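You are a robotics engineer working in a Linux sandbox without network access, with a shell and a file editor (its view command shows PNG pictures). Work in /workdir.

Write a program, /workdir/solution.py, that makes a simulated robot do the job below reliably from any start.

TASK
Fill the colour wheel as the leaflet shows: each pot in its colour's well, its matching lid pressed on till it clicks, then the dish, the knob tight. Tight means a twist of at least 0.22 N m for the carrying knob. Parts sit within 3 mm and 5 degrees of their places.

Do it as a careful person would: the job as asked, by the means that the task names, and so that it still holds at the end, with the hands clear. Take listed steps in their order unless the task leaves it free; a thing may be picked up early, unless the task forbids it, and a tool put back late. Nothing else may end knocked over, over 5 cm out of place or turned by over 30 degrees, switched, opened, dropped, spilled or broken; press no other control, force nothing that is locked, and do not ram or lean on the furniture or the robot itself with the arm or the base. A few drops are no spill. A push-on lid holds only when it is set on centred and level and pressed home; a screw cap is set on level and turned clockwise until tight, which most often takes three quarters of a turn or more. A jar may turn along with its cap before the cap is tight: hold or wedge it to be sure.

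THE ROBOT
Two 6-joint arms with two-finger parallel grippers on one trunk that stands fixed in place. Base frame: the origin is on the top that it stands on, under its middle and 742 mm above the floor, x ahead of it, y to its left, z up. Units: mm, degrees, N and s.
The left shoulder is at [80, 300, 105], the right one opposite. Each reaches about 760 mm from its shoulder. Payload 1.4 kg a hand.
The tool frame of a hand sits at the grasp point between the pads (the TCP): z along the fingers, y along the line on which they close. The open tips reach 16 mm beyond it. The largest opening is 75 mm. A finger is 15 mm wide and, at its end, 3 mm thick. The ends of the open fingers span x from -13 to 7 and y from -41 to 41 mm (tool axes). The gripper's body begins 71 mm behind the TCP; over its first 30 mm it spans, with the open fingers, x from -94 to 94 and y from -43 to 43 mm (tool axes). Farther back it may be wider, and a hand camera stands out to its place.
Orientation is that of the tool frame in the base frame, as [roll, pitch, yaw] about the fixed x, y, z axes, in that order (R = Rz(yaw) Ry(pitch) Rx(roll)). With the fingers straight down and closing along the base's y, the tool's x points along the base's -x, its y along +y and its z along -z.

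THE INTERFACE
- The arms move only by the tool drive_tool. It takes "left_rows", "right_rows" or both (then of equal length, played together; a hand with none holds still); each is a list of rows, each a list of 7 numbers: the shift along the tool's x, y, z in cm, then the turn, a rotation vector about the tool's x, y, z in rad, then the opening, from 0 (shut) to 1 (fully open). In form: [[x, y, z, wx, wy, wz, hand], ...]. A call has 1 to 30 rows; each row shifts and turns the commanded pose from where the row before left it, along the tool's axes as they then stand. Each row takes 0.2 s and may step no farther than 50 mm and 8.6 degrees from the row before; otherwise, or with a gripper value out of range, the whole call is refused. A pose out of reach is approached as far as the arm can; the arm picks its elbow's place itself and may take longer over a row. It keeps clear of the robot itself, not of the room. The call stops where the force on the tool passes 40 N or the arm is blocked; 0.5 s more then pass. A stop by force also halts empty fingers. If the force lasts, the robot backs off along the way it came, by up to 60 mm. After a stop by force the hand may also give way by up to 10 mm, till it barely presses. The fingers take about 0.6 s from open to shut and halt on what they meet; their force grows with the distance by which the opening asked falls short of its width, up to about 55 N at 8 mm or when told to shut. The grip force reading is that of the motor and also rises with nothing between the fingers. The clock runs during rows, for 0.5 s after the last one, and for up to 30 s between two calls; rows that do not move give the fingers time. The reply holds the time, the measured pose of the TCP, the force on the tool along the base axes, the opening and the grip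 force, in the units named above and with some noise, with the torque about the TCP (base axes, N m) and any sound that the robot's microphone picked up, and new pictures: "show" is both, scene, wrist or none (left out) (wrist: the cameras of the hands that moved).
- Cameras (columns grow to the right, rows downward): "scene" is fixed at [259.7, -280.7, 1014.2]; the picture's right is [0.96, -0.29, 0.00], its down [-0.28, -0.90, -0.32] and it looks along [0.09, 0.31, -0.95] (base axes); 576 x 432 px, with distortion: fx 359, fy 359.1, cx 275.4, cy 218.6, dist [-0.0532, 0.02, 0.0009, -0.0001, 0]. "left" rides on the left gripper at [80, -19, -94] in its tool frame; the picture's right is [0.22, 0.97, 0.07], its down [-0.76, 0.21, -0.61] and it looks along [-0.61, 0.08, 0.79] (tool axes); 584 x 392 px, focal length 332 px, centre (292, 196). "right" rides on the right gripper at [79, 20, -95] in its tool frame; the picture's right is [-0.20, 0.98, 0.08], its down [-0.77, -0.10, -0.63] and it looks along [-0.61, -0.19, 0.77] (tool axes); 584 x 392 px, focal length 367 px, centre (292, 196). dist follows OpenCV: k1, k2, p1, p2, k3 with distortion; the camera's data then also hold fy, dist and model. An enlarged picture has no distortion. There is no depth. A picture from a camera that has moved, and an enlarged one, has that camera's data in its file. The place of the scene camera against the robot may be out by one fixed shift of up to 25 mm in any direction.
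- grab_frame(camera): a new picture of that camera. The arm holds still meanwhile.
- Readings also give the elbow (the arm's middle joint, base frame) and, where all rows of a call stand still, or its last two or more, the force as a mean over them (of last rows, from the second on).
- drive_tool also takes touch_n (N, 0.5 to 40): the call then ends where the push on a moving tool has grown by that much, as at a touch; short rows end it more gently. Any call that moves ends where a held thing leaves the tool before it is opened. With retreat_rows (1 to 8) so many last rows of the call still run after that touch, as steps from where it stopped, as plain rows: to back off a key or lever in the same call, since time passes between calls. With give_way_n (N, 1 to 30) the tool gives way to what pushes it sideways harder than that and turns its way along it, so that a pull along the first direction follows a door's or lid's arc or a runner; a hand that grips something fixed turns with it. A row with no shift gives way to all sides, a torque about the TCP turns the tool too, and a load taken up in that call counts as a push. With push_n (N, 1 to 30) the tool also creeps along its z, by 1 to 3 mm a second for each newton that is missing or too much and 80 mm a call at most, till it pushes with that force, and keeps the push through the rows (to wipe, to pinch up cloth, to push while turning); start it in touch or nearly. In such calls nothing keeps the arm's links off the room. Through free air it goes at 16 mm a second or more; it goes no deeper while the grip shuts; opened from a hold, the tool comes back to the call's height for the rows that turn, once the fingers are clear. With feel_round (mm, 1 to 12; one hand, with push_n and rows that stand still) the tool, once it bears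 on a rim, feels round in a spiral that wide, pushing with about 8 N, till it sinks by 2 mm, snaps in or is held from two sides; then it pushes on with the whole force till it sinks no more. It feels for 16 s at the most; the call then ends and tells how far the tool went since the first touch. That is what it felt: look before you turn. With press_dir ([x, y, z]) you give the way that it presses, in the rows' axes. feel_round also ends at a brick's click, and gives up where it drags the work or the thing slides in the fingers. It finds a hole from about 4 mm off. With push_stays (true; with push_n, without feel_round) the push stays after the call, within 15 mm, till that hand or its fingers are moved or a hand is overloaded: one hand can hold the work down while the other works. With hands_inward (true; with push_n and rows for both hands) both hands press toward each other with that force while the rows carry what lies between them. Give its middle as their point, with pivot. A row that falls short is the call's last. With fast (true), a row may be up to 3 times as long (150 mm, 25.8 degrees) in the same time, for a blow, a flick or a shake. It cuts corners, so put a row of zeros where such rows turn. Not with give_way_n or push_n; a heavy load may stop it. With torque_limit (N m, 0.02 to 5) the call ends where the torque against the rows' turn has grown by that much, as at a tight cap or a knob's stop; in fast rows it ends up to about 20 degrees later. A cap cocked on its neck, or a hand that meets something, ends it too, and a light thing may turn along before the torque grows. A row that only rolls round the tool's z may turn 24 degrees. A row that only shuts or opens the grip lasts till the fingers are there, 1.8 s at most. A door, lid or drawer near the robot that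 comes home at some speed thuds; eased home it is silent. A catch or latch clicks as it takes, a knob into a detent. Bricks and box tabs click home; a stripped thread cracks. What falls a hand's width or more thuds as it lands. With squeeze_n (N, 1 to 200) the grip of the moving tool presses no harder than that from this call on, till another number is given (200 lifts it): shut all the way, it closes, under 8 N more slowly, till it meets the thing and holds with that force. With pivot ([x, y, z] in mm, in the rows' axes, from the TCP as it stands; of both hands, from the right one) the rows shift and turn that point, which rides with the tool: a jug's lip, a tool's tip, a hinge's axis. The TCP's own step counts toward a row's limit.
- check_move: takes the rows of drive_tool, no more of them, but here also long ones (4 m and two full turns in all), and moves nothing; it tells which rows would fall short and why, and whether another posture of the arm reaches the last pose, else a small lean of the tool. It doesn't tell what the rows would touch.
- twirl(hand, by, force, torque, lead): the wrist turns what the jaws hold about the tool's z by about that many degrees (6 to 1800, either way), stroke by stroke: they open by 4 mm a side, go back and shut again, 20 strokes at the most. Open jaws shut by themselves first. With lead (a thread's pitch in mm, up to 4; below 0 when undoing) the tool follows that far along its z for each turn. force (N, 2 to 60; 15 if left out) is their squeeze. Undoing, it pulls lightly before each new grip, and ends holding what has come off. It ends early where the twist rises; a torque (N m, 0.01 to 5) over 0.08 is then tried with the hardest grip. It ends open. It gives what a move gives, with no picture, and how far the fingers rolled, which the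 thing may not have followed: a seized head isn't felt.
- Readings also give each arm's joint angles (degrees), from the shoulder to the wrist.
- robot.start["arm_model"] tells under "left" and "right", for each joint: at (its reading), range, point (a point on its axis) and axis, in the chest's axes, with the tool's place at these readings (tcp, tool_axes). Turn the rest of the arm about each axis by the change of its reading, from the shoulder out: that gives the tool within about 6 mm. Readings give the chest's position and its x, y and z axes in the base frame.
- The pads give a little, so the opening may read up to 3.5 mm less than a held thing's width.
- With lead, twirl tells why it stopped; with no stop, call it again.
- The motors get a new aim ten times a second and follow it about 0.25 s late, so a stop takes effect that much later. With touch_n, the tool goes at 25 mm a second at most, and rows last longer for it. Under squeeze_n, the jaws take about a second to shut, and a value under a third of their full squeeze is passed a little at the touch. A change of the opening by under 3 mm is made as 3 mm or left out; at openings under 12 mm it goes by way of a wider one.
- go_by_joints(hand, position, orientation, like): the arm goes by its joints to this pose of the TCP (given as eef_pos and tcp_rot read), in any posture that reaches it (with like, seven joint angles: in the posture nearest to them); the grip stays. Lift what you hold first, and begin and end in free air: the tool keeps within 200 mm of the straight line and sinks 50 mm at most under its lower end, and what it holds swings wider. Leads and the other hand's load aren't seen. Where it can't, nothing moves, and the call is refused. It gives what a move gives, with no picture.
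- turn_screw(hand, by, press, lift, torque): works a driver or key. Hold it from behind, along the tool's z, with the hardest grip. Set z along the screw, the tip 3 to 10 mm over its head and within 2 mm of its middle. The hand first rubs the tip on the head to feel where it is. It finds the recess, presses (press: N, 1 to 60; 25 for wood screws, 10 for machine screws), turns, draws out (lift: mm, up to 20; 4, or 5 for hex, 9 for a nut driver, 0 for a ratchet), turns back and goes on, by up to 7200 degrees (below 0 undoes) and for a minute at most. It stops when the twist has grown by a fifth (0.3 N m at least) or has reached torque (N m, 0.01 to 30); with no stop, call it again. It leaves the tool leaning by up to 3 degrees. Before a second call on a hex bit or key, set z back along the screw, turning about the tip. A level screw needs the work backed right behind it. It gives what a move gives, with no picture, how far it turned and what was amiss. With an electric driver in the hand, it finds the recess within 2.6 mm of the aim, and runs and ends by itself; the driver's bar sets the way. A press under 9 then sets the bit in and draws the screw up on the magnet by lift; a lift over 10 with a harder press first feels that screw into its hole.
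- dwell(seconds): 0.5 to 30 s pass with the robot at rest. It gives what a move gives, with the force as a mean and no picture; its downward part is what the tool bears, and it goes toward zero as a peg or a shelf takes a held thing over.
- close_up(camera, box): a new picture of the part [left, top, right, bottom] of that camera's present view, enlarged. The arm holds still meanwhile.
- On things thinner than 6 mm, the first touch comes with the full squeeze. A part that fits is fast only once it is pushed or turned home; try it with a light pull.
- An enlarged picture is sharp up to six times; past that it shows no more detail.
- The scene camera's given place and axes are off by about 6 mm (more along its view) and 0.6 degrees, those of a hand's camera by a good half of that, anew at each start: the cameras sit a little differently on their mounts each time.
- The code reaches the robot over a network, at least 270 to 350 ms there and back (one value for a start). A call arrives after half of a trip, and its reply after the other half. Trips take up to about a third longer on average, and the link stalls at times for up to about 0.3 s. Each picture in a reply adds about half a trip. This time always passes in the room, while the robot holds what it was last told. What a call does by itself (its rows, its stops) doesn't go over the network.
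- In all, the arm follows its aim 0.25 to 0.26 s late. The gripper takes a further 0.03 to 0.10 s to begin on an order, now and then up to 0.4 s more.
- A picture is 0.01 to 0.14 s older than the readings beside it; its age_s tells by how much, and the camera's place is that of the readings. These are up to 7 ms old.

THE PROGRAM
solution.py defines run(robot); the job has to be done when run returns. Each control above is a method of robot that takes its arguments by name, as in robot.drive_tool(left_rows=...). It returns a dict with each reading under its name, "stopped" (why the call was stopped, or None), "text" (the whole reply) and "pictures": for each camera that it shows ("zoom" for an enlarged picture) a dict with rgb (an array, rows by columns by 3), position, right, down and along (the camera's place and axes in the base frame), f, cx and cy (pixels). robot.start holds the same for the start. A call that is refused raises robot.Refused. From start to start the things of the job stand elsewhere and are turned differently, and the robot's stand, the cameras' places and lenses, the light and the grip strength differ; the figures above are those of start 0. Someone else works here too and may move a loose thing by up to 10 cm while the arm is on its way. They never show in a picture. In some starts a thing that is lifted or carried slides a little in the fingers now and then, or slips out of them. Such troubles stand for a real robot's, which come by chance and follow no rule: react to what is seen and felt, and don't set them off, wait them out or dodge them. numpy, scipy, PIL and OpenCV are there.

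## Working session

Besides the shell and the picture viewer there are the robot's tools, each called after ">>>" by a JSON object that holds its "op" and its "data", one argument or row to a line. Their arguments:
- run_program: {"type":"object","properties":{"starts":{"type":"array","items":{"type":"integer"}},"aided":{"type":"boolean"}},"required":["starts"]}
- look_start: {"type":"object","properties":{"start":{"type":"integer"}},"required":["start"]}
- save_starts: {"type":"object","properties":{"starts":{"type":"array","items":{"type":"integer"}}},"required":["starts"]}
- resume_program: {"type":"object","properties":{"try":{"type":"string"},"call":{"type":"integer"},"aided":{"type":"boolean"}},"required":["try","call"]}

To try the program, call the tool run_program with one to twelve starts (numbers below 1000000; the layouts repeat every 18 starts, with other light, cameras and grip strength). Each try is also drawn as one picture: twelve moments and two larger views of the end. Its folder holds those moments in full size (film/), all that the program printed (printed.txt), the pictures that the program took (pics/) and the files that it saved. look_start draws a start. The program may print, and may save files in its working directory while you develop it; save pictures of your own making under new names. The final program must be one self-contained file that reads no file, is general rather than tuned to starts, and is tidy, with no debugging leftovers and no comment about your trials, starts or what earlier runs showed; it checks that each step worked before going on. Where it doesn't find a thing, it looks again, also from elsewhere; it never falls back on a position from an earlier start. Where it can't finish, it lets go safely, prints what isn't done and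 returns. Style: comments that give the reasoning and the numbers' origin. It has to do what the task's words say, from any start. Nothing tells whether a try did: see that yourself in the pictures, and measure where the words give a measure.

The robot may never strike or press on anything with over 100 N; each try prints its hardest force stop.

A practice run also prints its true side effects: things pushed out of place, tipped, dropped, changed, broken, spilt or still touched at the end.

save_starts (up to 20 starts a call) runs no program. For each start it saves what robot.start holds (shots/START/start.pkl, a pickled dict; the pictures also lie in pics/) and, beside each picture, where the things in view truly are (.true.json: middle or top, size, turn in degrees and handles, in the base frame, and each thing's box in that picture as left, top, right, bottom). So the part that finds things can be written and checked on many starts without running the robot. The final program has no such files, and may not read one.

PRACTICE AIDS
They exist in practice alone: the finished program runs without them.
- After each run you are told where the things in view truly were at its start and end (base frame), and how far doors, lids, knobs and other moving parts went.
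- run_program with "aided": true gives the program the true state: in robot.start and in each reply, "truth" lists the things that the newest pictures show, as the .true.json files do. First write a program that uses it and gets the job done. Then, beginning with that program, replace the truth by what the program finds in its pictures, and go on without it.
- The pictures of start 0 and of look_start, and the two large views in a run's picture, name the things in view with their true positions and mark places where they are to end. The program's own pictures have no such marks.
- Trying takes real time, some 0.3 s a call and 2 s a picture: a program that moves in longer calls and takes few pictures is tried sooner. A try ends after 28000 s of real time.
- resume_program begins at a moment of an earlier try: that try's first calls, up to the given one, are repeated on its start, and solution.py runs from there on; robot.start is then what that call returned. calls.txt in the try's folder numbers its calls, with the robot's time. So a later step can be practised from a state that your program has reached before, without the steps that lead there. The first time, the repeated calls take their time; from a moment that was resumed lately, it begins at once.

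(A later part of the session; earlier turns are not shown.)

```bash
cd /workdir && wc -l src/*.py && cat build.sh && cat src/dev.py
```

```text
   160 src/a_geometry.py
   186 src/b_vision.py
   241 src/c_things.py
   260 src/d_arm.py
    53 src/dev.py
   325 src/e_scene.py
   226 src/f_plan.py
   165 src/g_survey.py
   287 src/h_skills.py
   102 src/i_job.py
    84 src/kin0.py
  2089 total
#!/bin/bash
cd /workdir; cat src/[a-z]_*.py src/dev.py > solution.py; python3 -m py_compile solution.py

import pickle, traceback, builtins, time, re, os
class Log:
    def __init__(s,robot): s.r=robot;s.start=robot.start;s.Refused=robot.Refused;s.log=[];s.n=0;s.t=0;s.add('start',{},robot.start)
    def add(s,n,k,r):
        r=dict(r);r['pictures']={c:{**p,'rgb':cv2.imencode('.png',p['rgb'])[1]} for c,p in r.get('pictures',{}).items()};r['call']=s.n
        s.t=r.get('time_s',s.t)
        s.log.append((n,k,r))
    def __getattr__(s,n):
        if n.startswith('__'): raise AttributeError(n)
        def f(**k):
            if _S: snapshot('call',_S[-1],0)
            s.n+=1;r=getattr(s.r,n)(**k);s.add(n,k,r);return r
        return f
    def note(s,k,v): s.log.append(('note',k,v))
    def save(s): pickle.dump(s.log,open('log.pkl','wb'))
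np.set_printoptions(precision=1,suppress=True,linewidth=200)
_job=run
def note(*a):
    with open('notes.txt','a') as f: print(f'[{LOG.n} {LOG.t:.0f}s]',*[round(float(x),2) if isinstance(x,(float,np.floating)) else re.sub(r'\s+',' ',str(x)) if isinstance(x,np.ndarray) else x for x in a],file=f)
def keep(k,v): LOG.note(k,v)
def tell(r):
    extra=[l for l in r['text'].split('\n') if l.strip() and not re.match(r'(time_s|left_|right_|chest|truth|\w+ joints allow)',l)]
    if extra: note('    >',re.sub(r'the force on the tool changed by as much as was asked; the commanded pose now lies on the row.s line, as far along as the tool got','TOUCH',' | '.join(extra))[:330])
_S=[]
_init=Scene.__init__
def _i(s,arms): _init(s,arms);_S.append(s)
Scene.__init__=_i
def state(S):
    return dict(scene={k:v for k,v in S.__dict__.items() if k in('mat','mat_half','wall','stand')},
      arms=[{**{k:v for k,v in a.__dict__.items() if k not in('robot','load','pictures')},'load':a.load.name if a.load else None} for a in S.arms],
      things=[{k:v for k,v in t.__dict__.items() if k!='base'} for t in [S.wheel]+S.parts])
def snapshot(name,S,views): keep('state',(name,LOG.n,copy.deepcopy(state(S))))
def shot(name,view,items):
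    keep('shot',(name,LOG.n,view.pose,np.packbits(view.clear>.5),[(t.name,T) for t,T in items],copy.deepcopy(state(_S[-1]))))
def resumed(robot):
    st,first=pickle.loads(RESUME);now=robot.start;robot.start={**first,**now,'pictures':first['pictures']};robot.log[0][2]['arm_model']=first['arm_model']
    robot.log[0][2]['pictures']={c:{**p,'rgb':cv2.imencode('.png',p['rgb'])[1]} for c,p in first['pictures'].items()}
    S=Scene([Arm(robot,h) for h in('left','right')]);S.__dict__.update(st['scene']);by={t.name:t for t in [S.wheel]+S.parts}
    for t,d in zip([S.wheel]+S.parts,st['things']): t.__dict__.update({k:v for k,v in d.items() if k!='seat' and not(k=='tint' and t is S.knob)})
    for a,d in zip(S.arms,st['arms']): q=a.q;a.__dict__.update(d);a.load=by.get(d['load']);a.pictures={};note('resumed',a.q-q);a.q=q
    return S
def run(robot):
    global LOG
    LOG=Log(robot)
    try: _job(LOG)
    except Exception: note(traceback.format_exc());print('CRASH',traceback.format_exc()[-200:])
    finally: note('cpu',time.process_time());snapshot('end',_S[-1],0);LOG.save()
def zoom(arm,thing,pose):
    c=View(LOG.start['pictures'][arm.side],arm.tool@arm.camera,1).pixels(thing.middle(pose)).round().astype(int).tolist()
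    if not isinstance(thing,Dish): arm.robot.close_up(camera=arm.side,box=[c[0]-110,max(c[1]-110,0),c[0]+110,c[1]+85]);keep('zoom',(LOG.n,arm.side,thing.name,pose))
def uvz(a,h=0):
    ahead=unit(sight_line(a)*[1,1,0]);B=np.array([ahead,np.cross(Z,ahead),Z]);m=-misfit(a,h);return np.r_[B@m[:3],(B@m[3:])[:2]]
```

```bash
cd /workdir && cat src/a_geometry.py src/b_vision.py
```

```text
import copy

import cv2
import numpy as np
from scipy.ndimage import gaussian_filter1d, maximum_filter1d, minimum_filter1d
from scipy.optimize import least_squares, linear_sum_assignment
from scipy.spatial.transform import Rotation

# ---------------------------------------------------------------------------
# Geometry. Lengths are in mm, angles in degrees, poses are 4 x 4 matrices.
# ---------------------------------------------------------------------------

X, Y, Z = np.eye(3)


class Trouble(Exception):
    """A step did not work; the caller may look again and have another go."""


def norm(v):
    return np.linalg.norm(v, axis=-1)


def unit(v):
    return v / np.maximum(norm(v), 1e-9)[..., None]


def turn(axis, degrees=1.0):
    """Pose(s) turned about an axis, whose length multiplies the angle(s)."""
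    vectors = np.radians(np.asarray(degrees, float))[..., None] * axis
    T = np.zeros(vectors.shape[:-1] + (4, 4))
    T[..., :3, :3] = Rotation.from_rotvec(vectors.reshape(-1, 3)).as_matrix().reshape(vectors.shape + (3,))
    T[..., 3, 3] = 1
    return T


def shift(v):
    v = np.asarray(v, float)
    T = np.tile(np.eye(4), v.shape[:-1] + (1, 1))
    T[..., :3, 3] = v
    return T


def inv(T):
    return np.linalg.inv(T)


def apply(T, points):
    """Points carried by one pose, or a list of points by each of many poses."""
    origin = T[:3, 3] if T.ndim == 2 else T[..., None, :3, 3]
    return np.asarray(points, float) @ np.swapaxes(T[..., :3, :3], -1, -2) + origin


def turn_vector(T):
    return Rotation.from_matrix(T[:3, :3]).as_rotvec(degrees=True)


def nudge(T, step):
    """T shifted by step[:3] and turned about its own origin by step[3:], in the outer axes."""
    moved = turn(step[3:]) @ T
    moved[:3, 3] = T[:3, 3] + step[:3]
    return moved


def gap(A, B):
    """The step that nudges A onto B."""
    return np.r_[B[:3, 3] - A[:3, 3], turn_vector(B @ inv(A))]


def angle(a, b):
    return np.degrees(np.arccos(np.clip((unit(a) * unit(b)).sum(-1), -1, 1)))


def heading(v):
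    return np.degrees(np.arctan2(v[..., 1], v[..., 0]))


def spoke(degrees):
    """Level unit vector(s) at these headings."""
    t = np.radians(degrees)
    return np.stack([np.cos(t), np.sin(t), 0 * t], -1)


def plan_grid(xs, ys, height):
    return np.stack(np.meshgrid(xs, ys, [height], indexing="ij"), -1)[:, :, 0].astype(float)


def resampled(path, sizes, shares):
    """The points at these shares of a path whose steps have these sizes."""
    gone = np.r_[0, np.cumsum(sizes + 1e-6)]
    return np.stack([np.interp(shares * gone[-1], gone, column) for column in path.T], -1)


def level(pose):
    """The same place and heading, flat at height 0."""
    return shift(pose[:3, 3] * [1, 1, 0]) @ turn(Z, heading(pose[:3, 0]))


def swung(pose, centre, degrees):
    """Pose(s) turned about an upright axis."""
    return shift(centre) @ turn(Z, degrees) @ shift(-centre) @ pose


def standing(origin, axis=Z):
    """The pose of a round thing with this axis."""
    return shift(origin) @ turn(unit(np.cross(Z, axis) + 1e-7 * X), angle(Z, axis))


# ---------------------------------------------------------------------------
# Kinematics. The link lengths are those of robot.start["arm_model"]. A posture is
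# (swing, shoulder, elbow, wrist pitch, wrist side, roll).
# ---------------------------------------------------------------------------

SHOULDER = np.array([20.0, 0, 105])
UPPER_ARM = 264.0
FOREARM = np.array([245.0, 0, 60])
WRIST = 74.0
HAND = np.array([44.0, 0, 166.3])
DOWN = turn(Y, 180)
# The joints' ranges less 3 degrees; the elbow stays off its stretched position at 14 degrees.
JOINT_LOW = np.array([-140, -80, 26, -85, -80, -115])
JOINT_HIGH = np.array([140, 112, 170, 85, 80, 115])


def links(q):
    """Poses of shoulder, elbow, wrist, hand root and TCP against the arm's foot."""
    swing, lift, bend, pitch, side, roll = np.moveaxis(np.asarray(q, float), -1, 0)
    shoulder = turn(Z, swing) @ shift(SHOULDER) @ turn(Y, lift)
    elbow = shoulder @ shift(UPPER_ARM * Z) @ turn(Y, bend - 90)
    wrist = elbow @ shift(FOREARM) @ turn(Y, pitch - 90)
    root = wrist @ shift(-WRIST * Z) @ turn(X, side) @ turn(Z, roll) @ DOWN
    return shoulder, elbow, wrist, root, root @ shift(HAND)


def forward(q):
    return links(q)[-1]


def backward(T):
    """Posture(s) for TCP pose(s); a pose too far away comes out with the elbow stretched."""
    root = T[..., :3, 3] - T[..., :3, :3] @ HAND
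    swing = heading(root)
    M = turn(Z, -swing) @ T @ DOWN
    lean = np.arctan2(M[..., 0, 2], M[..., 2, 2])
    side = -np.arcsin(np.clip(M[..., 1, 2], -1, 1))
    roll = np.arctan2(M[..., 1, 0], M[..., 1, 1])
    out = norm(root[..., :2]) - SHOULDER[0] + WRIST * np.sin(lean)
    up = root[..., 2] - SHOULDER[2] + WRIST * np.cos(lean)
    fore = norm(FOREARM)
    fold = np.arccos(np.clip((out**2 + up**2 - UPPER_ARM**2 - fore**2) / (2 * UPPER_ARM * fore), -1, 1))
    lift = np.arctan2(out, up) - np.arctan2(fore * np.sin(fold), UPPER_ARM + fore * np.cos(fold))
    bend = fold + np.arctan2(FOREARM[2], FOREARM[0])
    rest = np.degrees([lift, bend, lean + np.pi - lift - bend, side, roll])
    return np.stack([swing, *rest], -1)


def leeway(q):
    """Degrees to the nearest joint limit; below 0 the posture is out of reach."""
    return np.minimum(q - JOINT_LOW, JOINT_HIGH - q).min(-1)

# ---------------------------------------------------------------------------
# Seeing. A thing is measured by sliding the outline of its model onto the edges in a
# hand camera's picture. The scene camera isn't used: the arms often fill its view.
# ---------------------------------------------------------------------------

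# A point of an outline. Its tint weighs red, green and blue into a value that rises
# toward "inward"; with a width, the value dips along a line that wide instead, and
# with EITHER_WAY for a width, it may rise or fall.
EITHER_WAY = -1.0
EDGE = np.dtype([("at", float, 3), ("along", float, 3), ("inward", float, 3), ("tint", float, 3), ("width", float)])
AROUND = spoke(np.arange(0, 360, 7.5))
WHITE = np.ones(3) / 3


def edges(at, along, inward, tint, width=0.0):
    made = np.zeros(len(at), EDGE)
    for field, value in zip(EDGE.names, (at, along, inward, tint, width)):
        made[field] = value
    return made


def ring(radius, height, inward, tint, shown=True, width=0.0):
    whole = edges(radius * AROUND + height * Z, np.cross(Z, AROUND), inward, tint, width)
    return whole[np.broadcast_to(shown, len(whole))]


def carried(pose, outline):
    """An outline, given in this pose's axes, in the outer ones."""
    along, inward = (outline[way] @ pose[:3, :3].T for way in ("along", "inward"))
    return edges(apply(pose, outline["at"]), along, inward, outline["tint"], outline["width"])


def flanks(eye, radius, low, high, tint):
    """The two straight sides of a cylinder's silhouette."""
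    heights = np.arange(low + 2, high - 1, 2.5)[:, None] * Z
    half = np.degrees(np.arccos(min(1, radius / max(norm(eye[:2]), 1))))
    sides = [edges(radius * out + heights, Z, -out, tint) for out in spoke(heading(eye) + np.array([-half, half]))]
    return np.concatenate(sides)[:None if half > 45 else 0]


def cylinder_end(eye, radius, height, facing, tint, width=0.0):
    """The arc of a cylinder's silhouette at its end that faces up (1) or down (-1)."""
    near = AROUND @ eye > radius
    if (eye[2] - height) * facing > 0:
        return ring(radius, height, -AROUND, tint, ~near, width)
    return ring(radius, height, -facing * Z, tint, near, width)


def chroma(rgb):
    """Colour less its grey part. Its direction outlasts shade and glare."""
    return rgb - rgb.mean(-1, keepdims=True)


def hue_tint(degrees):
    return unit(np.cos(np.radians(np.asarray(degrees)[..., None] - [0, 120, 240])))


def sample(image, pixels):
    if not pixels.size:
        return np.zeros(pixels.shape[:2] + image.shape[2:])
    grid = pixels.astype(np.float32)
    return cv2.remap(image, grid[..., 0], grid[..., 1], cv2.INTER_LINEAR, borderMode=cv2.BORDER_REPLICATE)


class View:
    """A picture, its camera's pose, and a mask of where nothing known blocks the sight."""

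    def __init__(self, picture, pose, balance):
        self.rgb = (picture["rgb"] * balance).astype(np.float32)
        self.focal = picture["f"]
        self.centre = np.array([picture["cx"], picture["cy"]]) - 0.5  # counted from a pixel's middle
        self.pose = pose
        self.clear = np.zeros(self.rgb.shape[:2], np.float32)
        self.clear[3:-3, 3:-3] = 1

    @property
    def eye(self):
        return self.pose[:3, 3]

    def pixels(self, points):
        ahead = apply(inv(self.pose), points)
        return ahead[..., :2] / np.maximum(ahead[..., 2:], 5) * self.focal + self.centre

    def sees(self, points):
        return sample(self.clear, self.pixels(points).reshape(1, -1, 2))[0] > 0.5

    def colours(self, points):
        """The colours at those of these points that are in sight."""
        return sample(self.rgb, self.pixels(points)[None])[0][self.sees(points)]

    def rings(self, pose, radii, tint):
        """The strength of a tint's light (the picture's gamma undone) along rings about a pose."""
        return np.maximum(sample(self.rgb, self.pixels(apply(pose, radii[:, None, None] * AROUND))) ** 2.2 @ tint, 1)

    def behind(self, bodies, border=3):
        """This view with convex bodies, given by their corners, masked out."""
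        view = copy.copy(self)
        view.clear = self.clear.copy()
        for corners in bodies:
            if apply(inv(self.pose), corners)[:, 2].max() > 5:
                hull = cv2.convexHull(self.pixels(corners).round().astype(np.int32))
                cv2.fillConvexPoly(view.clear, hull, 0)
                cv2.polylines(view.clear, [hull], True, 0, 2 * border)
        return view

    def hues(self):
        """Each pixel's chroma direction, faded out where it is nearly grey or blocked."""
        rgb = cv2.GaussianBlur(self.rgb, (0, 0), 0.8)
        colour = chroma(rgb)
        # Table, mat and walls stay under 0.25 in this measure of saturation.
        weight = np.clip((norm(colour) / (rgb.max(-1) + 15) - 0.17) / 0.12, 0, 1) * self.clear
        return unit(colour) * weight[..., None]

    def slid(self, outline, pose, extent):
        """The pose, slid level by up to extent, in which most of the outline parts two different colours."""
        outline = carried(pose, outline[outline["width"] == 0])
        steps = plan_grid(*[np.arange(-extent, extent + 1, 2.5)] * 2, 0).reshape(-1, 1, 3)
        inner, outer = (self.pixels(outline["at"] + steps + depth * outline["inward"]) for depth in (2, -2))
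        rises = ((sample(self.rgb, inner) - sample(self.rgb, outer)) * outline["tint"]).sum(-1)
        return shift(steps[(np.tanh(rises / 15) * sample(self.clear, inner)).sum(1).argmax(), 0]) @ pose

    def find(self, outline, pose, reach):
        """Looks for each visible point's edge within reach (mm) across it.

        Gives the points, the pixels of their edges, the normals there, and which were found.
        """
        outline = outline[self.sees(apply(pose, outline["at"]))]
        if not len(outline):
            return np.zeros((0, 3)), np.zeros((0, 2)), np.zeros((0, 2)), np.zeros(0, bool)
        at, width = outline["at"], outline["width"]
        here = self.pixels(apply(pose, at))
        along, inward = (10 * (self.pixels(apply(pose, at + 0.1 * outline[way])) - here) for way in ("along", "inward"))
        normal = unit(along[:, ::-1] * [1, -1])
        stretch = (normal * inward).sum(1)
        normal[stretch < 0] *= -1
        span = np.clip(reach * self.focal / norm(apply(pose, at) - self.eye), 2, 30)
        # Steps of half a pixel; wide lines get longer ones, so that one filter suits all.
        step = np.maximum(0.5, width * abs(stretch) / 4)
        count = int(2 * span.max()) + 8
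        offsets = step[:, None] * np.arange(-count, count + 1)
        rgb = sample(self.rgb, here[:, None] + normal[:, None] * offsets[..., None])
        # Edges are picked by how they look, then placed by the light itself (the picture's gamma undone),
        # since blur shifts their look toward the dark side.
        values = (np.array([rgb, rgb**2.2]) * outline["tint"][:, None]).sum(-1)
        rises = np.where(width[:, None] > 0, 4 * gaussian_filter1d(values, 2, order=2), gaussian_filter1d(values, 1.6, order=1))
        look, light = np.where(width[:, None] == EITHER_WAY, abs(rises), rises)
        peaks = (look == maximum_filter1d(look, 3)) & (abs(offsets) <= span[:, None])
        liking = peaks * look / (1 + (offsets / span[:, None]) ** 2)
        rows, best = np.arange(len(at)), liking[:, 4:-4].argmax(1) + 4
        best += np.argmax([light[rows, best + k] for k in range(-2, 3)], 0) - 2
        before, peak, after = (light[rows, best + k] for k in (-1, 0, 1))
        between = np.clip(0.5 * (before - after) / np.minimum(before - 2 * peak + after, -1e-6), -1, 1)
        # Grain alone gives responses of up to about 1.
        return at, here + normal * (offsets[rows, best] + between * step)[:, None], normal, liking.max(1) > 1.3


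def fit(outline, views, pose, spread, reach):
    """Slides an outline (a function of the camera's place) onto the pictures' edges.

    spread is how far the pose may be out, as (x, y, z, three turns); reach how far off its
    edges are sought at first. Gives the pose, the edge points met and those in sight.
    """
    start = pose
    stiffness = np.diag(np.asarray(spread, float) ** -2.0)
    for span in np.geomspace(reach, 0.8, 3 + int(np.log2(reach))):
        sightings = [(view, *view.find(outline(apply(inv(pose), view.eye)), pose, span)) for view in views]
        for _ in range(4):
            system, pull, met, seen = stiffness.copy(), stiffness @ gap(pose, start), 0, 0
            for view, at, pixels, normal, found in sightings:
                points = apply(pose, at)
                now = view.pixels(points)
                miss = ((pixels - now) * normal).sum(1)
                depth = np.maximum(apply(inv(view.pose), points)[:, 2], 5)
                slope = np.c_[normal * view.focal, -((now - view.centre) * normal).sum(1)]
                slope = slope / depth[:, None] @ view.pose[:3, :3].T
                jacobian = np.c_[slope, np.radians(np.cross(points - pose[:3, 3], slope))]
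                usual = np.maximum(0.6, 0.3 * span * view.focal / depth)
                weight = found / (1 + (miss / usual) ** 2) / usual
                system += jacobian.T * weight @ jacobian
                pull += jacobian.T @ (weight * miss)
                met += (found & (abs(miss) < 1.5 * usual)).sum()
                seen += len(at)
            pose = nudge(pose, np.linalg.solve(system, pull))
    return pose, met, seen
```

```bash
cd /workdir && cat src/c_things.py
```

```text
# ---------------------------------------------------------------------------
# The things. Their sizes were measured in close-up pictures; a kit is larger or smaller
# as a whole by a few percent. Each pose lies in the middle of the thing's underside.
# ---------------------------------------------------------------------------

# In the leaflet's order, which runs clockwise round the wheel.
COLOURS = ("red", "orange", "yellow", "green", "teal", "blue", "purple", "pink")
TINTS = hue_tint([352, 22, 47, 115, 172, 228, 275, 328])
BROWN = hue_tint(16)


class Thing:
    SOLIDS = []  # (radius, foot, top) of the cylinders that it is made of; the first is gripped
    GRIP = 0.0  # how far above its underside the fingertips end
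    ENTRY = 0.0  # how far above its place it first meets what it goes onto
    REST = 0.0  # how far above its place it rests until it is pressed or turned home
    PERIOD = 0  # the turn after which it looks the same; 0 if it is round
    DOUBT = (4.0, 2.0)  # how far the camera may err about it in the hand, along and across the line of sight
    BIAS = 0.0  # how much farther off it looks there than it is

    def __init__(self, name, tint=WHITE, base=None, seat=(0, 0, 0)):
        self.name, self.tint = name, tint
        self.base, self.seat = base, np.array(seat, float)  # what it goes onto, and where on that
        self.scale = 1.0
        self.pose = None  # None while it is lost or held
        self.last_seen = np.zeros(3)
        self.home = False
        self.fallen = False  # then it may rest on anything, at any slant

    def outline(self, eye):
        outline = np.concatenate(self.sketch(eye / self.scale))
        outline["at"] *= self.scale
        return outline

    @property
    def solids(self):
        return np.array(self.SOLIDS) * self.scale

    @property
    def width(self):
        return 2 * self.solids[0, 0]

    @property
    def radius(self):
        return self.solids[:, 0].max()

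    @property
    def height(self):
        return self.solids[:, 2].max()

    @property
    def place(self):
        """The pose that it is to end in."""
        return self.base.pose @ shift(self.seat * self.scale)

    def lose(self):
        if self.pose is not None:
            self.last_seen = self.pose[:3, 3]
        self.pose, self.home = None, False

    def is_on(self, pose):
        """Whether in this pose it is on its place, if not yet pressed or turned home."""
        offset = (pose - self.place)[:3, 3]
        return norm(offset[:2]) < 5 and offset[2] < self.REST + 3 and angle(pose[:3, 2], Z) < 7

    def squared(self, view, pose):
        """This pose, turned about its axis to match the view."""
        return pose

    def way_up(self, view, pose):
        """This pose or its upturned twin, as a close view tells."""
        return pose

    def middle(self, pose=None):
        return apply(self.pose if pose is None else pose, self.height / 2 * Z)

    def bodies(self, pose=None):
        rims = [np.r_[radius * AROUND + low * Z, radius * AROUND + high * Z] for radius, low, high in self.solids]
        return [apply(self.pose if pose is None else pose, rim) for rim in rims]

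    def skin(self, eye):
        """Points on its coloured side that face the camera."""
        radius, low, high = self.solids[0]
        facing = spoke(heading(eye) + np.arange(-50, 51, 10))
        return np.concatenate([radius * facing + height * Z for height in np.linspace(low, high, 7)[2:5]])

    def likeness(self, view):
        """How much each pixel looks like it. Neighbouring colours lie 24 degrees of hue apart."""
        hues = view.hues()
        return norm(hues) * np.clip((20 - angle(hues, self.tint)) / 10, 0, 1)


class Pot(Thing):
    SOLIDS = [(19.9, 0, 31), (17.7, 31, 37)]
    GRIP, ENTRY = 18.5, 11.0

    def sketch(self, eye):
        parts = [cylinder_end(eye, 20, 1.4, -1, self.tint), flanks(eye, 20, 1.5, 28, self.tint),
                 ring(19.8, 29, -Z, self.tint, AROUND @ eye > 25), cylinder_end(eye, 17.3, 37, 1, WHITE, EITHER_WAY)]
        if eye[2] > 45:
            # The paint lies 6 below the mouth, whose near rim hides a part of it.
            paint = 16.3 * AROUND + 30.7 * Z
            at_mouth = paint + (eye - paint) * 6.3 / (eye[2] - 30.7)
            parts += [ring(16.3, 30.7, -AROUND, self.tint, norm(at_mouth[:, :2]) < 15.5),
                      ring(16, 36.9, -AROUND, self.tint - WHITE / 2, AROUND @ eye > 16)]
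        if eye[2] < -20:
            parts[:1] = cylinder_end(eye, 19, 0.3, -1, self.tint), ring(19.6, 0.3, -AROUND, WHITE, AROUND @ eye > 20, EITHER_WAY)
        return parts


class Cap(Thing):
    """A thing whose outline is the same either way up."""

    def hollow(self, view, pose):
        """Whether a hollow shows where this pose has the underside."""
        raise NotImplementedError

    def way_up(self, view, pose):
        flipped = pose @ shift(self.solids[0, 1:].sum() * Z) @ DOWN
        for under, over in ((pose, flipped), (flipped, pose)):
            if angle(-under[:3, 2], view.eye - under[:3, 3]) < 72:
                return under if self.hollow(view, under) else over
        return flipped if self.boss(view, flipped) > self.boss(view, pose) + 0.15 else pose

    def boss(self, view, pose):
        """How much its own colour carries on below the gripped part, seen from the side (0 to 1)."""
        radius, low, _ = self.solids[0]
        eye = apply(inv(pose), view.eye)
        rim = np.sign(eye[2] - low) * radius * spoke(heading(eye) + np.arange(-24, 25, 6))
        inside, near, far = sample(view.rgb, view.pixels(apply(pose, [rim + share * low * Z for share in (1.5, 0.8, -0.4)])))
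        return np.mean(norm(near - far) / (norm(near - far) + norm(near - inside) + 1))


class Lid(Cap):
    SOLIDS = [(21.3, 0, 12.6)]
    GRIP, ENTRY, REST = 2.5, 6.8, 2.0
    DOUBT, BIAS = (3.0, 1.5), 1.1

    def sketch(self, eye):
        return [cylinder_end(eye, 21.5, -0.1, -1, self.tint), flanks(eye, 21.3, 0, 11.8, self.tint),
                cylinder_end(eye, 20.8, 12.3, 1, self.tint)]

    def skin(self, eye):
        return np.concatenate([radius * AROUND[::3] + self.height * Z for radius in (6, 13)])

    def hollow(self, view, pose):
        """In the rim's shade its colour has under 0.7 of the strength; on the top, over 0.84."""
        rings = view.rings(pose, self.scale * np.array([15.5, 17, 19, 19.7, 20.4]), self.tint)
        return np.median(rings[:2].mean(0) / rings[2:].max(0)) < 0.73


class Dish(Thing):
    SOLIDS = [(15.3, 0, 23.4), (75, 0, 15.8)]
    GRIP, ENTRY, PERIOD = 13.0, 32.6, 45  # it is held by its hub, above its eight ribs
    DOUBT = (5.5, 5.5)

    def sketch(self, eye):
        parts = [cylinder_end(eye, 74, 4, -1, WHITE)]
        if eye[2] > 30:
            parts += [ring(75, 15.8, -AROUND, WHITE), ring(71.5, 15.8, AROUND, WHITE), ring(4.35, 23.4, AROUND, WHITE)[::2]]
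        return parts

    def squared(self, view, pose):
        """The leaflet shows the ribs pointing at the wells. Their tops are thin bright lines."""
        headings = np.arange(0, 360, 0.5)
        pixels = view.pixels(apply(pose, self.scale * (np.arange(30, 60, 3)[:, None, None] * spoke(headings) + 12.5 * Z)))
        ridges = -gaussian_filter1d(sample(view.rgb, pixels) @ WHITE, 2.5, order=2, mode="wrap")
        ridges *= minimum_filter1d(sample(view.clear, pixels), 15, mode="wrap")
        return pose @ turn(Z, headings[ridges.sum(0).reshape(8, -1).sum(0).argmax()])

    def likeness(self, view):
        """Table and wall may be as white as it is, but they have no ribs and rim."""
        light = cv2.GaussianBlur(view.rgb, (0, 0), 1).min(-1)
        lines = view.clear * (cv2.morphologyEx(light, cv2.MORPH_TOPHAT, np.ones((9, 9))) > 18)
        white = view.clear * np.clip((light - 70) / 40, 0, 1) * (norm(chroma(view.rgb)) < 0.15 * light)
        return white * np.minimum(cv2.GaussianBlur(lines * white, (0, 0), 10) / 0.05, 1)


class Knob(Cap):
    SOLIDS = [(17.8, 6, 27.4), (12, 0, 6)]
    GRIP, ENTRY, REST = 9.0, 9.2, 6.9

    def sketch(self, eye):
        parts = [cylinder_end(eye, 17.3, 6.2, -1, self.tint), flanks(eye, 17.5, 6, 26, self.tint),
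                 cylinder_end(eye, 16.6, 27.6, 1, self.tint)]
        if eye[2] > 40:
            # Its top is lighter or darker than its side, as the light falls.
            parts.append(ring(16.1, 27.6, -AROUND, WHITE, AROUND @ eye > 25, EITHER_WAY))
        return parts

    def hollow(self, view, pose):
        """The bore gives back a twentieth of the light."""
        rings = view.rings(pose @ shift(Z), np.array([1, 2.5, 4, 7, 8.5]), WHITE)
        return np.percentile(rings[:3], 15) < 0.25 * np.median(rings[3:])

    def likeness(self, view):
        """Brown is a dark, dull orange."""
        rgb = cv2.GaussianBlur(view.rgb, (0, 0), 1.2)
        strength = norm(chroma(rgb)) / (rgb.max(-1) + 15)
        dull = np.clip((strength - 0.12) / 0.08, 0, 1) * np.clip((160 - rgb.max(-1)) / 40, 0, 1)
        return view.clear * dull * np.clip((22 - angle(chroma(rgb), BROWN)) / 10, 0, 1)


class Wheel(Thing):
    FACE, WELL_FLOOR, COLLAR, STUD = 26.7, 15.7, 67.7, 100.3
    WELLS = 81.5 * spoke(-45 * np.arange(8))
    SOLIDS = [(111, 0, FACE), (17, FACE, COLLAR), (5, COLLAR, STUD)]

    def sketch(self, eye):
        parts = []
        for k, tint in enumerate(TINTS):
            well = ring(21.3, self.FACE, AROUND, tint)[::2]
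            well["at"] += self.WELLS[k]
            border, rim = spoke(22.5 - 45 * k), spoke(np.arange(-18, 19, 3) - 45 * k)
            line = np.arange(32, 105, 5)[:, None] * border + self.FACE * Z
            parts += [well, edges(line, border, np.cross(Z, border), unit(tint + TINTS[k - 1]), 2.0),
                      edges(108.4 * rim + self.FACE * Z, np.cross(Z, rim), -rim, tint)]
        return parts

    def sector(self, k):
        """The corners of the kth colour's part of the face."""
        return apply(self.pose, self.scale * (np.r_[111 * spoke(np.linspace(-23, 23, 5) - 45 * k), [0 * Z]] + self.FACE * Z))

    def spot(self, view, around, extent, turns):
        """Matches the sectors' hues in a plan of the picture; gives the best pose near around."""
        wide, near = np.arange(-extent - 108, extent + 109, 4), np.arange(-108, 109, 4)
        hues = sample(view.hues(), view.pixels(apply(around, plan_grid(wide, wide, self.FACE))))
        face = plan_grid(near, near, 0)
        matches = []
        for yaw in turns:
            sector = np.round((yaw - heading(face)) / 45).astype(int) % 8
            in_well = norm(face - apply(turn(Z, yaw), self.WELLS)[sector]) < 21
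            painted = (norm(face) > 25) & (norm(face) < 107) & ~in_well
            pattern = painted[..., None] * (TINTS[sector] - TINTS.mean(0))
            likeness = cv2.matchTemplate(hues, pattern.astype(np.float32), cv2.TM_CCORR)
            i, j = np.unravel_index(likeness.argmax(), likeness.shape)
            matches.append((likeness.max(), 4 * i - extent, 4 * j - extent, yaw))
        _, x, y, yaw = max(matches)
        return around @ shift([x, y, 0]) @ turn(Z, yaw)
```

```bash
cd /workdir && cat src/d_arm.py
```

```text
# ---------------------------------------------------------------------------
# An arm. Its readings are degrees and millimetres out, so it carries its own corrections,
# which Scene.calibrate finds from pictures of the wheel.
# ---------------------------------------------------------------------------

WIDEST = 75.0
# Friction holds each joint this many degrees behind its command.
STICTION = np.array([0.07, 0.18, 0.15, 0.5, 0.5, 0.55])
# Measured by pressing on the table: 450 N m / rad at the big joints, 11 at the wrist; here in N mm / degree^2.
STIFFNESS = np.array([137, 137, 137, 3.5, 3.5, 3.5])
# Raised over its own foot, out of the other arm's way.
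PARKED = np.array([0.0, -10, 50, 80, 0, 0])
# A finger is a wedge with its front edge at x = 7. Traced in the hand cameras' pictures,
# from the tip up: (z, x of the back edge, thickness).
FINGER = np.array([(16, -4.3, 2.7), (11, -9.7, 3.4), (0, -17.9, 4.9), (-12, -26.9, 7), (-24, -45, 12), (-35, -62, 16.7), (-48, -92, 26)])
PADDING = 0.65  # the pads stand this far proud of the fingers
# The point of the pads that goes on a thing's axis: 4.5 short of the tip, mid-wedge.
PAD = np.array([0, 0, 11.5])
# Balls (x, y, z, radius) that cover the links in the scene camera's pictures, in the axes of wrist and elbow.
WRIST_BALLS = np.array([(68, 0, -WRIST, 45)])
FOREARM_BALLS = np.array([(0, 0, 0, 75), (20, 0, 55, 65), (95, 0, 60, 55), (170, 0, 60, 52), (*FOREARM, 55)])


def finger_corners(width):
    """The corners of both fingers and of the rail that carries them, in the tool frame."""
    corners = np.array([(x, width / 2 + PADDING + y, z) for z, back, thick in FINGER for x in (back, 7) for y in (0, thick)])
    rail = np.array([(x, y, z) for x in (-92, 9) for y in (-66, 66) for z in (-80, -50)])
    return corners, corners * [1, -1, 1], rail


def open_fingers(eye):
    """The open fingers' silhouette: down the back edge, over the tip and up the outer edge."""
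    knots = np.array([(back, 0, z) for z, back, _ in FINGER[3::-1]] + [(6, 0, 16), (6, 2.7, 16)]
                     + [(7, thick, z) for z, _, thick in FINGER[2:6]]) + (WIDEST / 2 + PADDING) * Y
    inwards = [Y] * 4 + [-Z] + [-Y] * 4
    return np.concatenate([edges(np.linspace(a, b, 6)[1:-1] * mirror, unit(b - a) * mirror, inward * mirror, -WHITE)
                           for a, b, inward in zip(knots, knots[1:], inwards) for mirror in (1, 1 - 2 * Y)])


def hand_balls(width, camera):
    """Balls (x, y, z, radius) that fill the hand. Those far from the tips have 4 mm to spare."""
    balls = [(x, side * (width / 2 + PADDING + thick / 2), z - 1.5, thick / 2)
             for (z, back, thick), count in zip(FINGER, (2, 3, 4, 4, 4, 4, 5))
             for x in np.linspace(back + thick / 2, 7 - thick / 2, count) for side in (-1, 1)]
    balls += [(x, y, -69, 21) for x in (-80, -55, -30, -5) for y in (-31, 0, 31)]
    balls += [(-44, 0, -110, 38), (-44, 0, -166, 52), (-78, 0, -94, 24)]
    housing = apply(camera, -12 * Z)
    balls += [(*housing, 24), (45, housing[1], -113, 16), (15, housing[1], -116, 16)]
    return np.array(balls)


def camera_pose(picture):
    pose = shift(picture["position"])
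    pose[:3, :3] = Rotation.from_matrix(np.c_[picture["right"], picture["down"], picture["along"]]).as_matrix()
    return pose


def paced(path):
    """Rows along a path of postures, slow at both ends and well within 50 mm and 8.6 degrees each."""
    poses = forward(path)
    steps = inv(poses[:-1]) @ poses[1:]
    turns = np.degrees(Rotation.from_matrix(steps[:, :3, :3]).magnitude())
    sizes = np.max([norm(steps[:, :3, 3]) / 24, turns / 4.5, abs(np.diff(path, axis=0)).max(1) / 5], 0)
    return resampled(path, sizes, np.sin(np.linspace(0, np.pi / 2, int(sizes.sum()) + 3)[1:]) ** 2)


class Arm:
    def __init__(self, robot, side):
        self.robot, self.side = robot, side
        self.mount = shift([*robot.start["arm_model"][side]["point"][0][:2], 0])
        self.foot = self.mount
        self.offsets = np.zeros(6)
        self.lag = np.zeros(6)
        self.balance = np.ones(3)
        self.opening = WIDEST
        self.station = PARKED  # where it stays while the other arm moves
        self.load = self.hold = None  # the held thing and its pose in the tool frame
        self.shunned = []  # postures that have been tried for the present part
        self.clicks = 0  # how many it has heard
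        self.read(robot.start)
        self.camera = self.bracket = inv(self.tool) @ camera_pose(robot.start["pictures"][side])

    def read(self, reply):
        pose = shift(reply[self.side + "_eef_pos"])
        pose[:3, :3] = Rotation.from_euler("xyz", reply[self.side + "_tcp_rot"], degrees=True).as_matrix()
        self.q = backward(inv(self.mount) @ pose)
        self.width = reply[self.side + "_width"]
        self.pictures = dict(reply["pictures"])
        self.force = np.array(reply.get(self.side + "_mean force", reply[self.side + "_ft_force"]))
        self.twist = reply[self.side + "_torque"][2]
        return reply

    def pose(self, q):
        return self.foot @ forward(q + self.offsets)

    def posture(self, pose):
        return backward(inv(self.foot) @ pose) - self.offsets

    @property
    def tool(self):
        return self.pose(self.q)

    @property
    def held(self):
        return self.tool @ self.hold

    def balls(self, q, width, laden):
        """Centres and radii of balls that fill the hand, the forearm and, if laden, the load."""
        _, elbow, wrist, _, tool = (self.foot @ link for link in links(q + self.offsets))
        hand = hand_balls(width, self.camera)
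        if laden and self.load:
            hand = np.r_[hand, np.pad(np.concatenate(self.load.bodies(self.hold))[::3], ((0, 0), (0, 1)))]
        centres = [apply(link, balls[:, :3]) for link, balls in ((tool, hand), (wrist, WRIST_BALLS), (elbow, FOREARM_BALLS))]
        return np.concatenate(centres, -2), np.r_[hand, WRIST_BALLS, FOREARM_BALLS][:, 3]

    def stump(self):
        """Its foot plate and first joints, as cylinders (pose, radius, low, high), as large as check_move takes them to be."""
        plate = [(self.foot @ shift(y * Y), 45, 0, 62) for y in (-72, -24, 24, 72)]
        return plate + [(self.foot, 52, 0, 140)]

    def limbs(self, q):
        """The rest of the arm in this posture, as cylinders."""
        shoulder, elbow, wrist, _, tool = (self.foot @ link for link in links(q + self.offsets))
        forearm = standing(elbow[:3, 3], wrist[:3, 3] - elbow[:3, 3])
        return [(shoulder, 42, 0, 305), (forearm, 45, 0, 295), (tool, 105, -230, -45), (tool, 60, -45, 16)]

    def view(self, picture, past_fingers=True):
        view = View(picture, self.tool @ self.camera, self.balance)
        if past_fingers:
            view = view.behind([apply(self.tool, corners) for corners in finger_corners(self.width)], 5)
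            view = view.behind(self.load.bodies(self.held) if self.load else [])
        view.arm, view.q = self, self.q
        return view

    def picture(self):
        """The picture that came with the last move, or else a new one."""
        if self.side not in self.pictures:
            self.play([self.q], show="wrist")
        return self.pictures.pop(self.side)

    def look(self):
        return self.view(self.picture())

    def find_fingers(self, views):
        """Corrects the camera's seat by the open fingers, which alone are dark in all these views."""
        view = copy.copy(views[0])
        brightest = np.max([view.rgb for view in views], (0, 3))
        view.rgb = np.dstack([np.minimum(brightest, 130)] * 3)
        view.pose, view.clear = self.bracket, np.ones_like(view.clear)
        seat, met, seen = fit(open_fingers, [view], np.eye(4), [8] * 3 + [0.3] * 3, 12)
        note("fingers", self.side, seat[:3, 3], met, seen)
        if met > 0.7 * seen:
            self.camera = self.bracket = inv(seat) @ self.bracket

    def send(self, aims, **options):
        """Takes the commanded posture from the first of these through the others, one a row."""
        poses = forward(aims)
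        rows = [np.r_[step[:3, 3] / 10, np.radians(turn_vector(step)), self.opening / WIDEST].tolist()
                for step in inv(poses[:-1]) @ poses[1:]]
        for first in range(0, len(rows), 30):
            try:
                reply = self.read(self.robot.drive_tool(**{self.side + "_rows": rows[first:first + 30]}, **options))
            except self.robot.Refused as refusal:
                raise Trouble(f"a move was refused ({refusal})") from refusal
            tell(reply)
            self.clicks += "snap" in reply["text"]
            if self.load and self.width < self.load.width - 10:
                lost, self.load = self.load, None
                lost.last_seen, lost.fallen = self.tool[:3, 3], True
                raise Trouble(f"the {lost.name} slipped out")
            if reply["stopped"]:
                return reply
        if "out of reach" in reply["text"] and norm((forward(self.q) - poses[-1])[:3, 3]) > 8:
            raise Trouble("the robot was in its own way")
        return reply

    def play(self, postures, **options):
        """Drives through these postures. Gives the last reply."""
        aims, before = [self.q + self.lag], self.q
        for q in postures:
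            # Leading each joint by its friction makes a long move end within about 2 mm.
            self.lag = np.clip(self.lag + 0.1 * (q - before), -STICTION, STICTION)
            aims.append(q + self.lag)
            before = q
        return self.send(aims, **options)

    def line(self, *poses, pace=8.0, rest=0, **options):
        """Goes straight through these poses, by pace mm a row, and rests for some rows."""
        path = []
        for start, end in zip((self.tool, *poses), poses):
            step = gap(start, end)
            count = int(max(norm(step[:3]) / pace, norm(step[3:]) / 4)) + 1
            path += [nudge(start, step * (k + 1) / count) for k in range(count)]
        postures = self.posture(np.array(path + path[-1:] * rest))
        if leeway(postures).min() < min(-2.5, leeway(self.q) - 0.5):
            raise Trouble("a pose is out of reach")
        return self.play(postures, **options)

    def shift_by(self, *steps, pace=2.0, **options):
        """Fine steps of the TCP or the load, by the three big joints alone, since the wrist sticks most."""
        tip = self.hold if self.load else np.eye(4)
        postures, aim = [self.q], (self.tool @ tip)[:3, 3]
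        for step in steps:
            count = int(norm(step) / pace) + 1
            for _ in range(count):
                aim = aim + step / count
                here, *beside = (self.pose(postures[-1] + 0.1 * np.eye(4, 6, -1)) @ tip)[:, :3, 3]
                slopes = 10 * (beside - here)
                turns = np.linalg.solve(slopes @ slopes.T + 0.05 * np.eye(3), slopes @ (aim - here))
                postures.append(postures[-1] + np.r_[turns, 0, 0, 0])
        return self.play(postures[1:] + postures[-1:], **options)

    def settle(self, point, within):
        """Creeps up on a point close by, but not against a push."""
        rest = self.force
        for _ in range(4):
            step = point - self.tool[:3, 3]
            if norm(step) > within and norm(self.force - rest) < 9:
                self.shift_by(np.clip(0.85 * step, -3, 3))

    def fingers(self, opening, **options):
        self.opening = min(opening, WIDEST)
        return self.play([self.q] * 2, **options)

    def bear_down(self, force):
        """Presses down harder and harder until something clicks, then eases off.

        Left alone, the soft wrist would send up to half of the push sideways, so each joint
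        is led by as much as it gives under a push that is plumb.
        """
        start = aim = self.q + self.lag
        rest, clicks = self.force, self.clicks
        for share in (0.3, 0.55, 0.75, 0.9, 1, 1, 1):
            slopes = 10 * (apply(self.pose(self.q + 0.1 * np.eye(6)), [PAD])[:, 0] - apply(self.tool, PAD))
            step = slopes @ np.clip(self.force - rest - share * force * Z, -10, 10) / STIFFNESS
            if self.send(aim + np.minimum(np.arange(6) / 3, 1)[:, None] * step)["stopped"]:
                return  # after a stop the robot has eased off by itself
            aim = aim + step
            note("   bear", self.force - rest, aim - self.q, gap(self.pose(start), self.tool))
            if self.clicks > clicks:
                break
        self.send(np.linspace(aim, start, 8))
        note("   eased", self.force - rest, gap(self.pose(start), self.tool))

    def press(self, force, rows, then=(), **options):
        """Creeps straight down (up, for a force below 0) until it pushes that hard; then goes on through some poses.

        In free air it goes 1.6 mm a row.
        """
        way = (-np.sign(force) * self.tool[2, :3]).tolist()
        return self.play([self.q] * rows + [self.posture(pose) for pose in then], push_n=abs(force), press_dir=way, **options)

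    def touch_down(self, force, depth, **options):
        """Lowers the load until it bears on something, which is to be expected this far below."""
        for rows in (5 + max(int(depth / 2), 0), 5, 5):
            self.press(force, rows, **options)
            if self.force[2] > 0.4 * force:
                break
```

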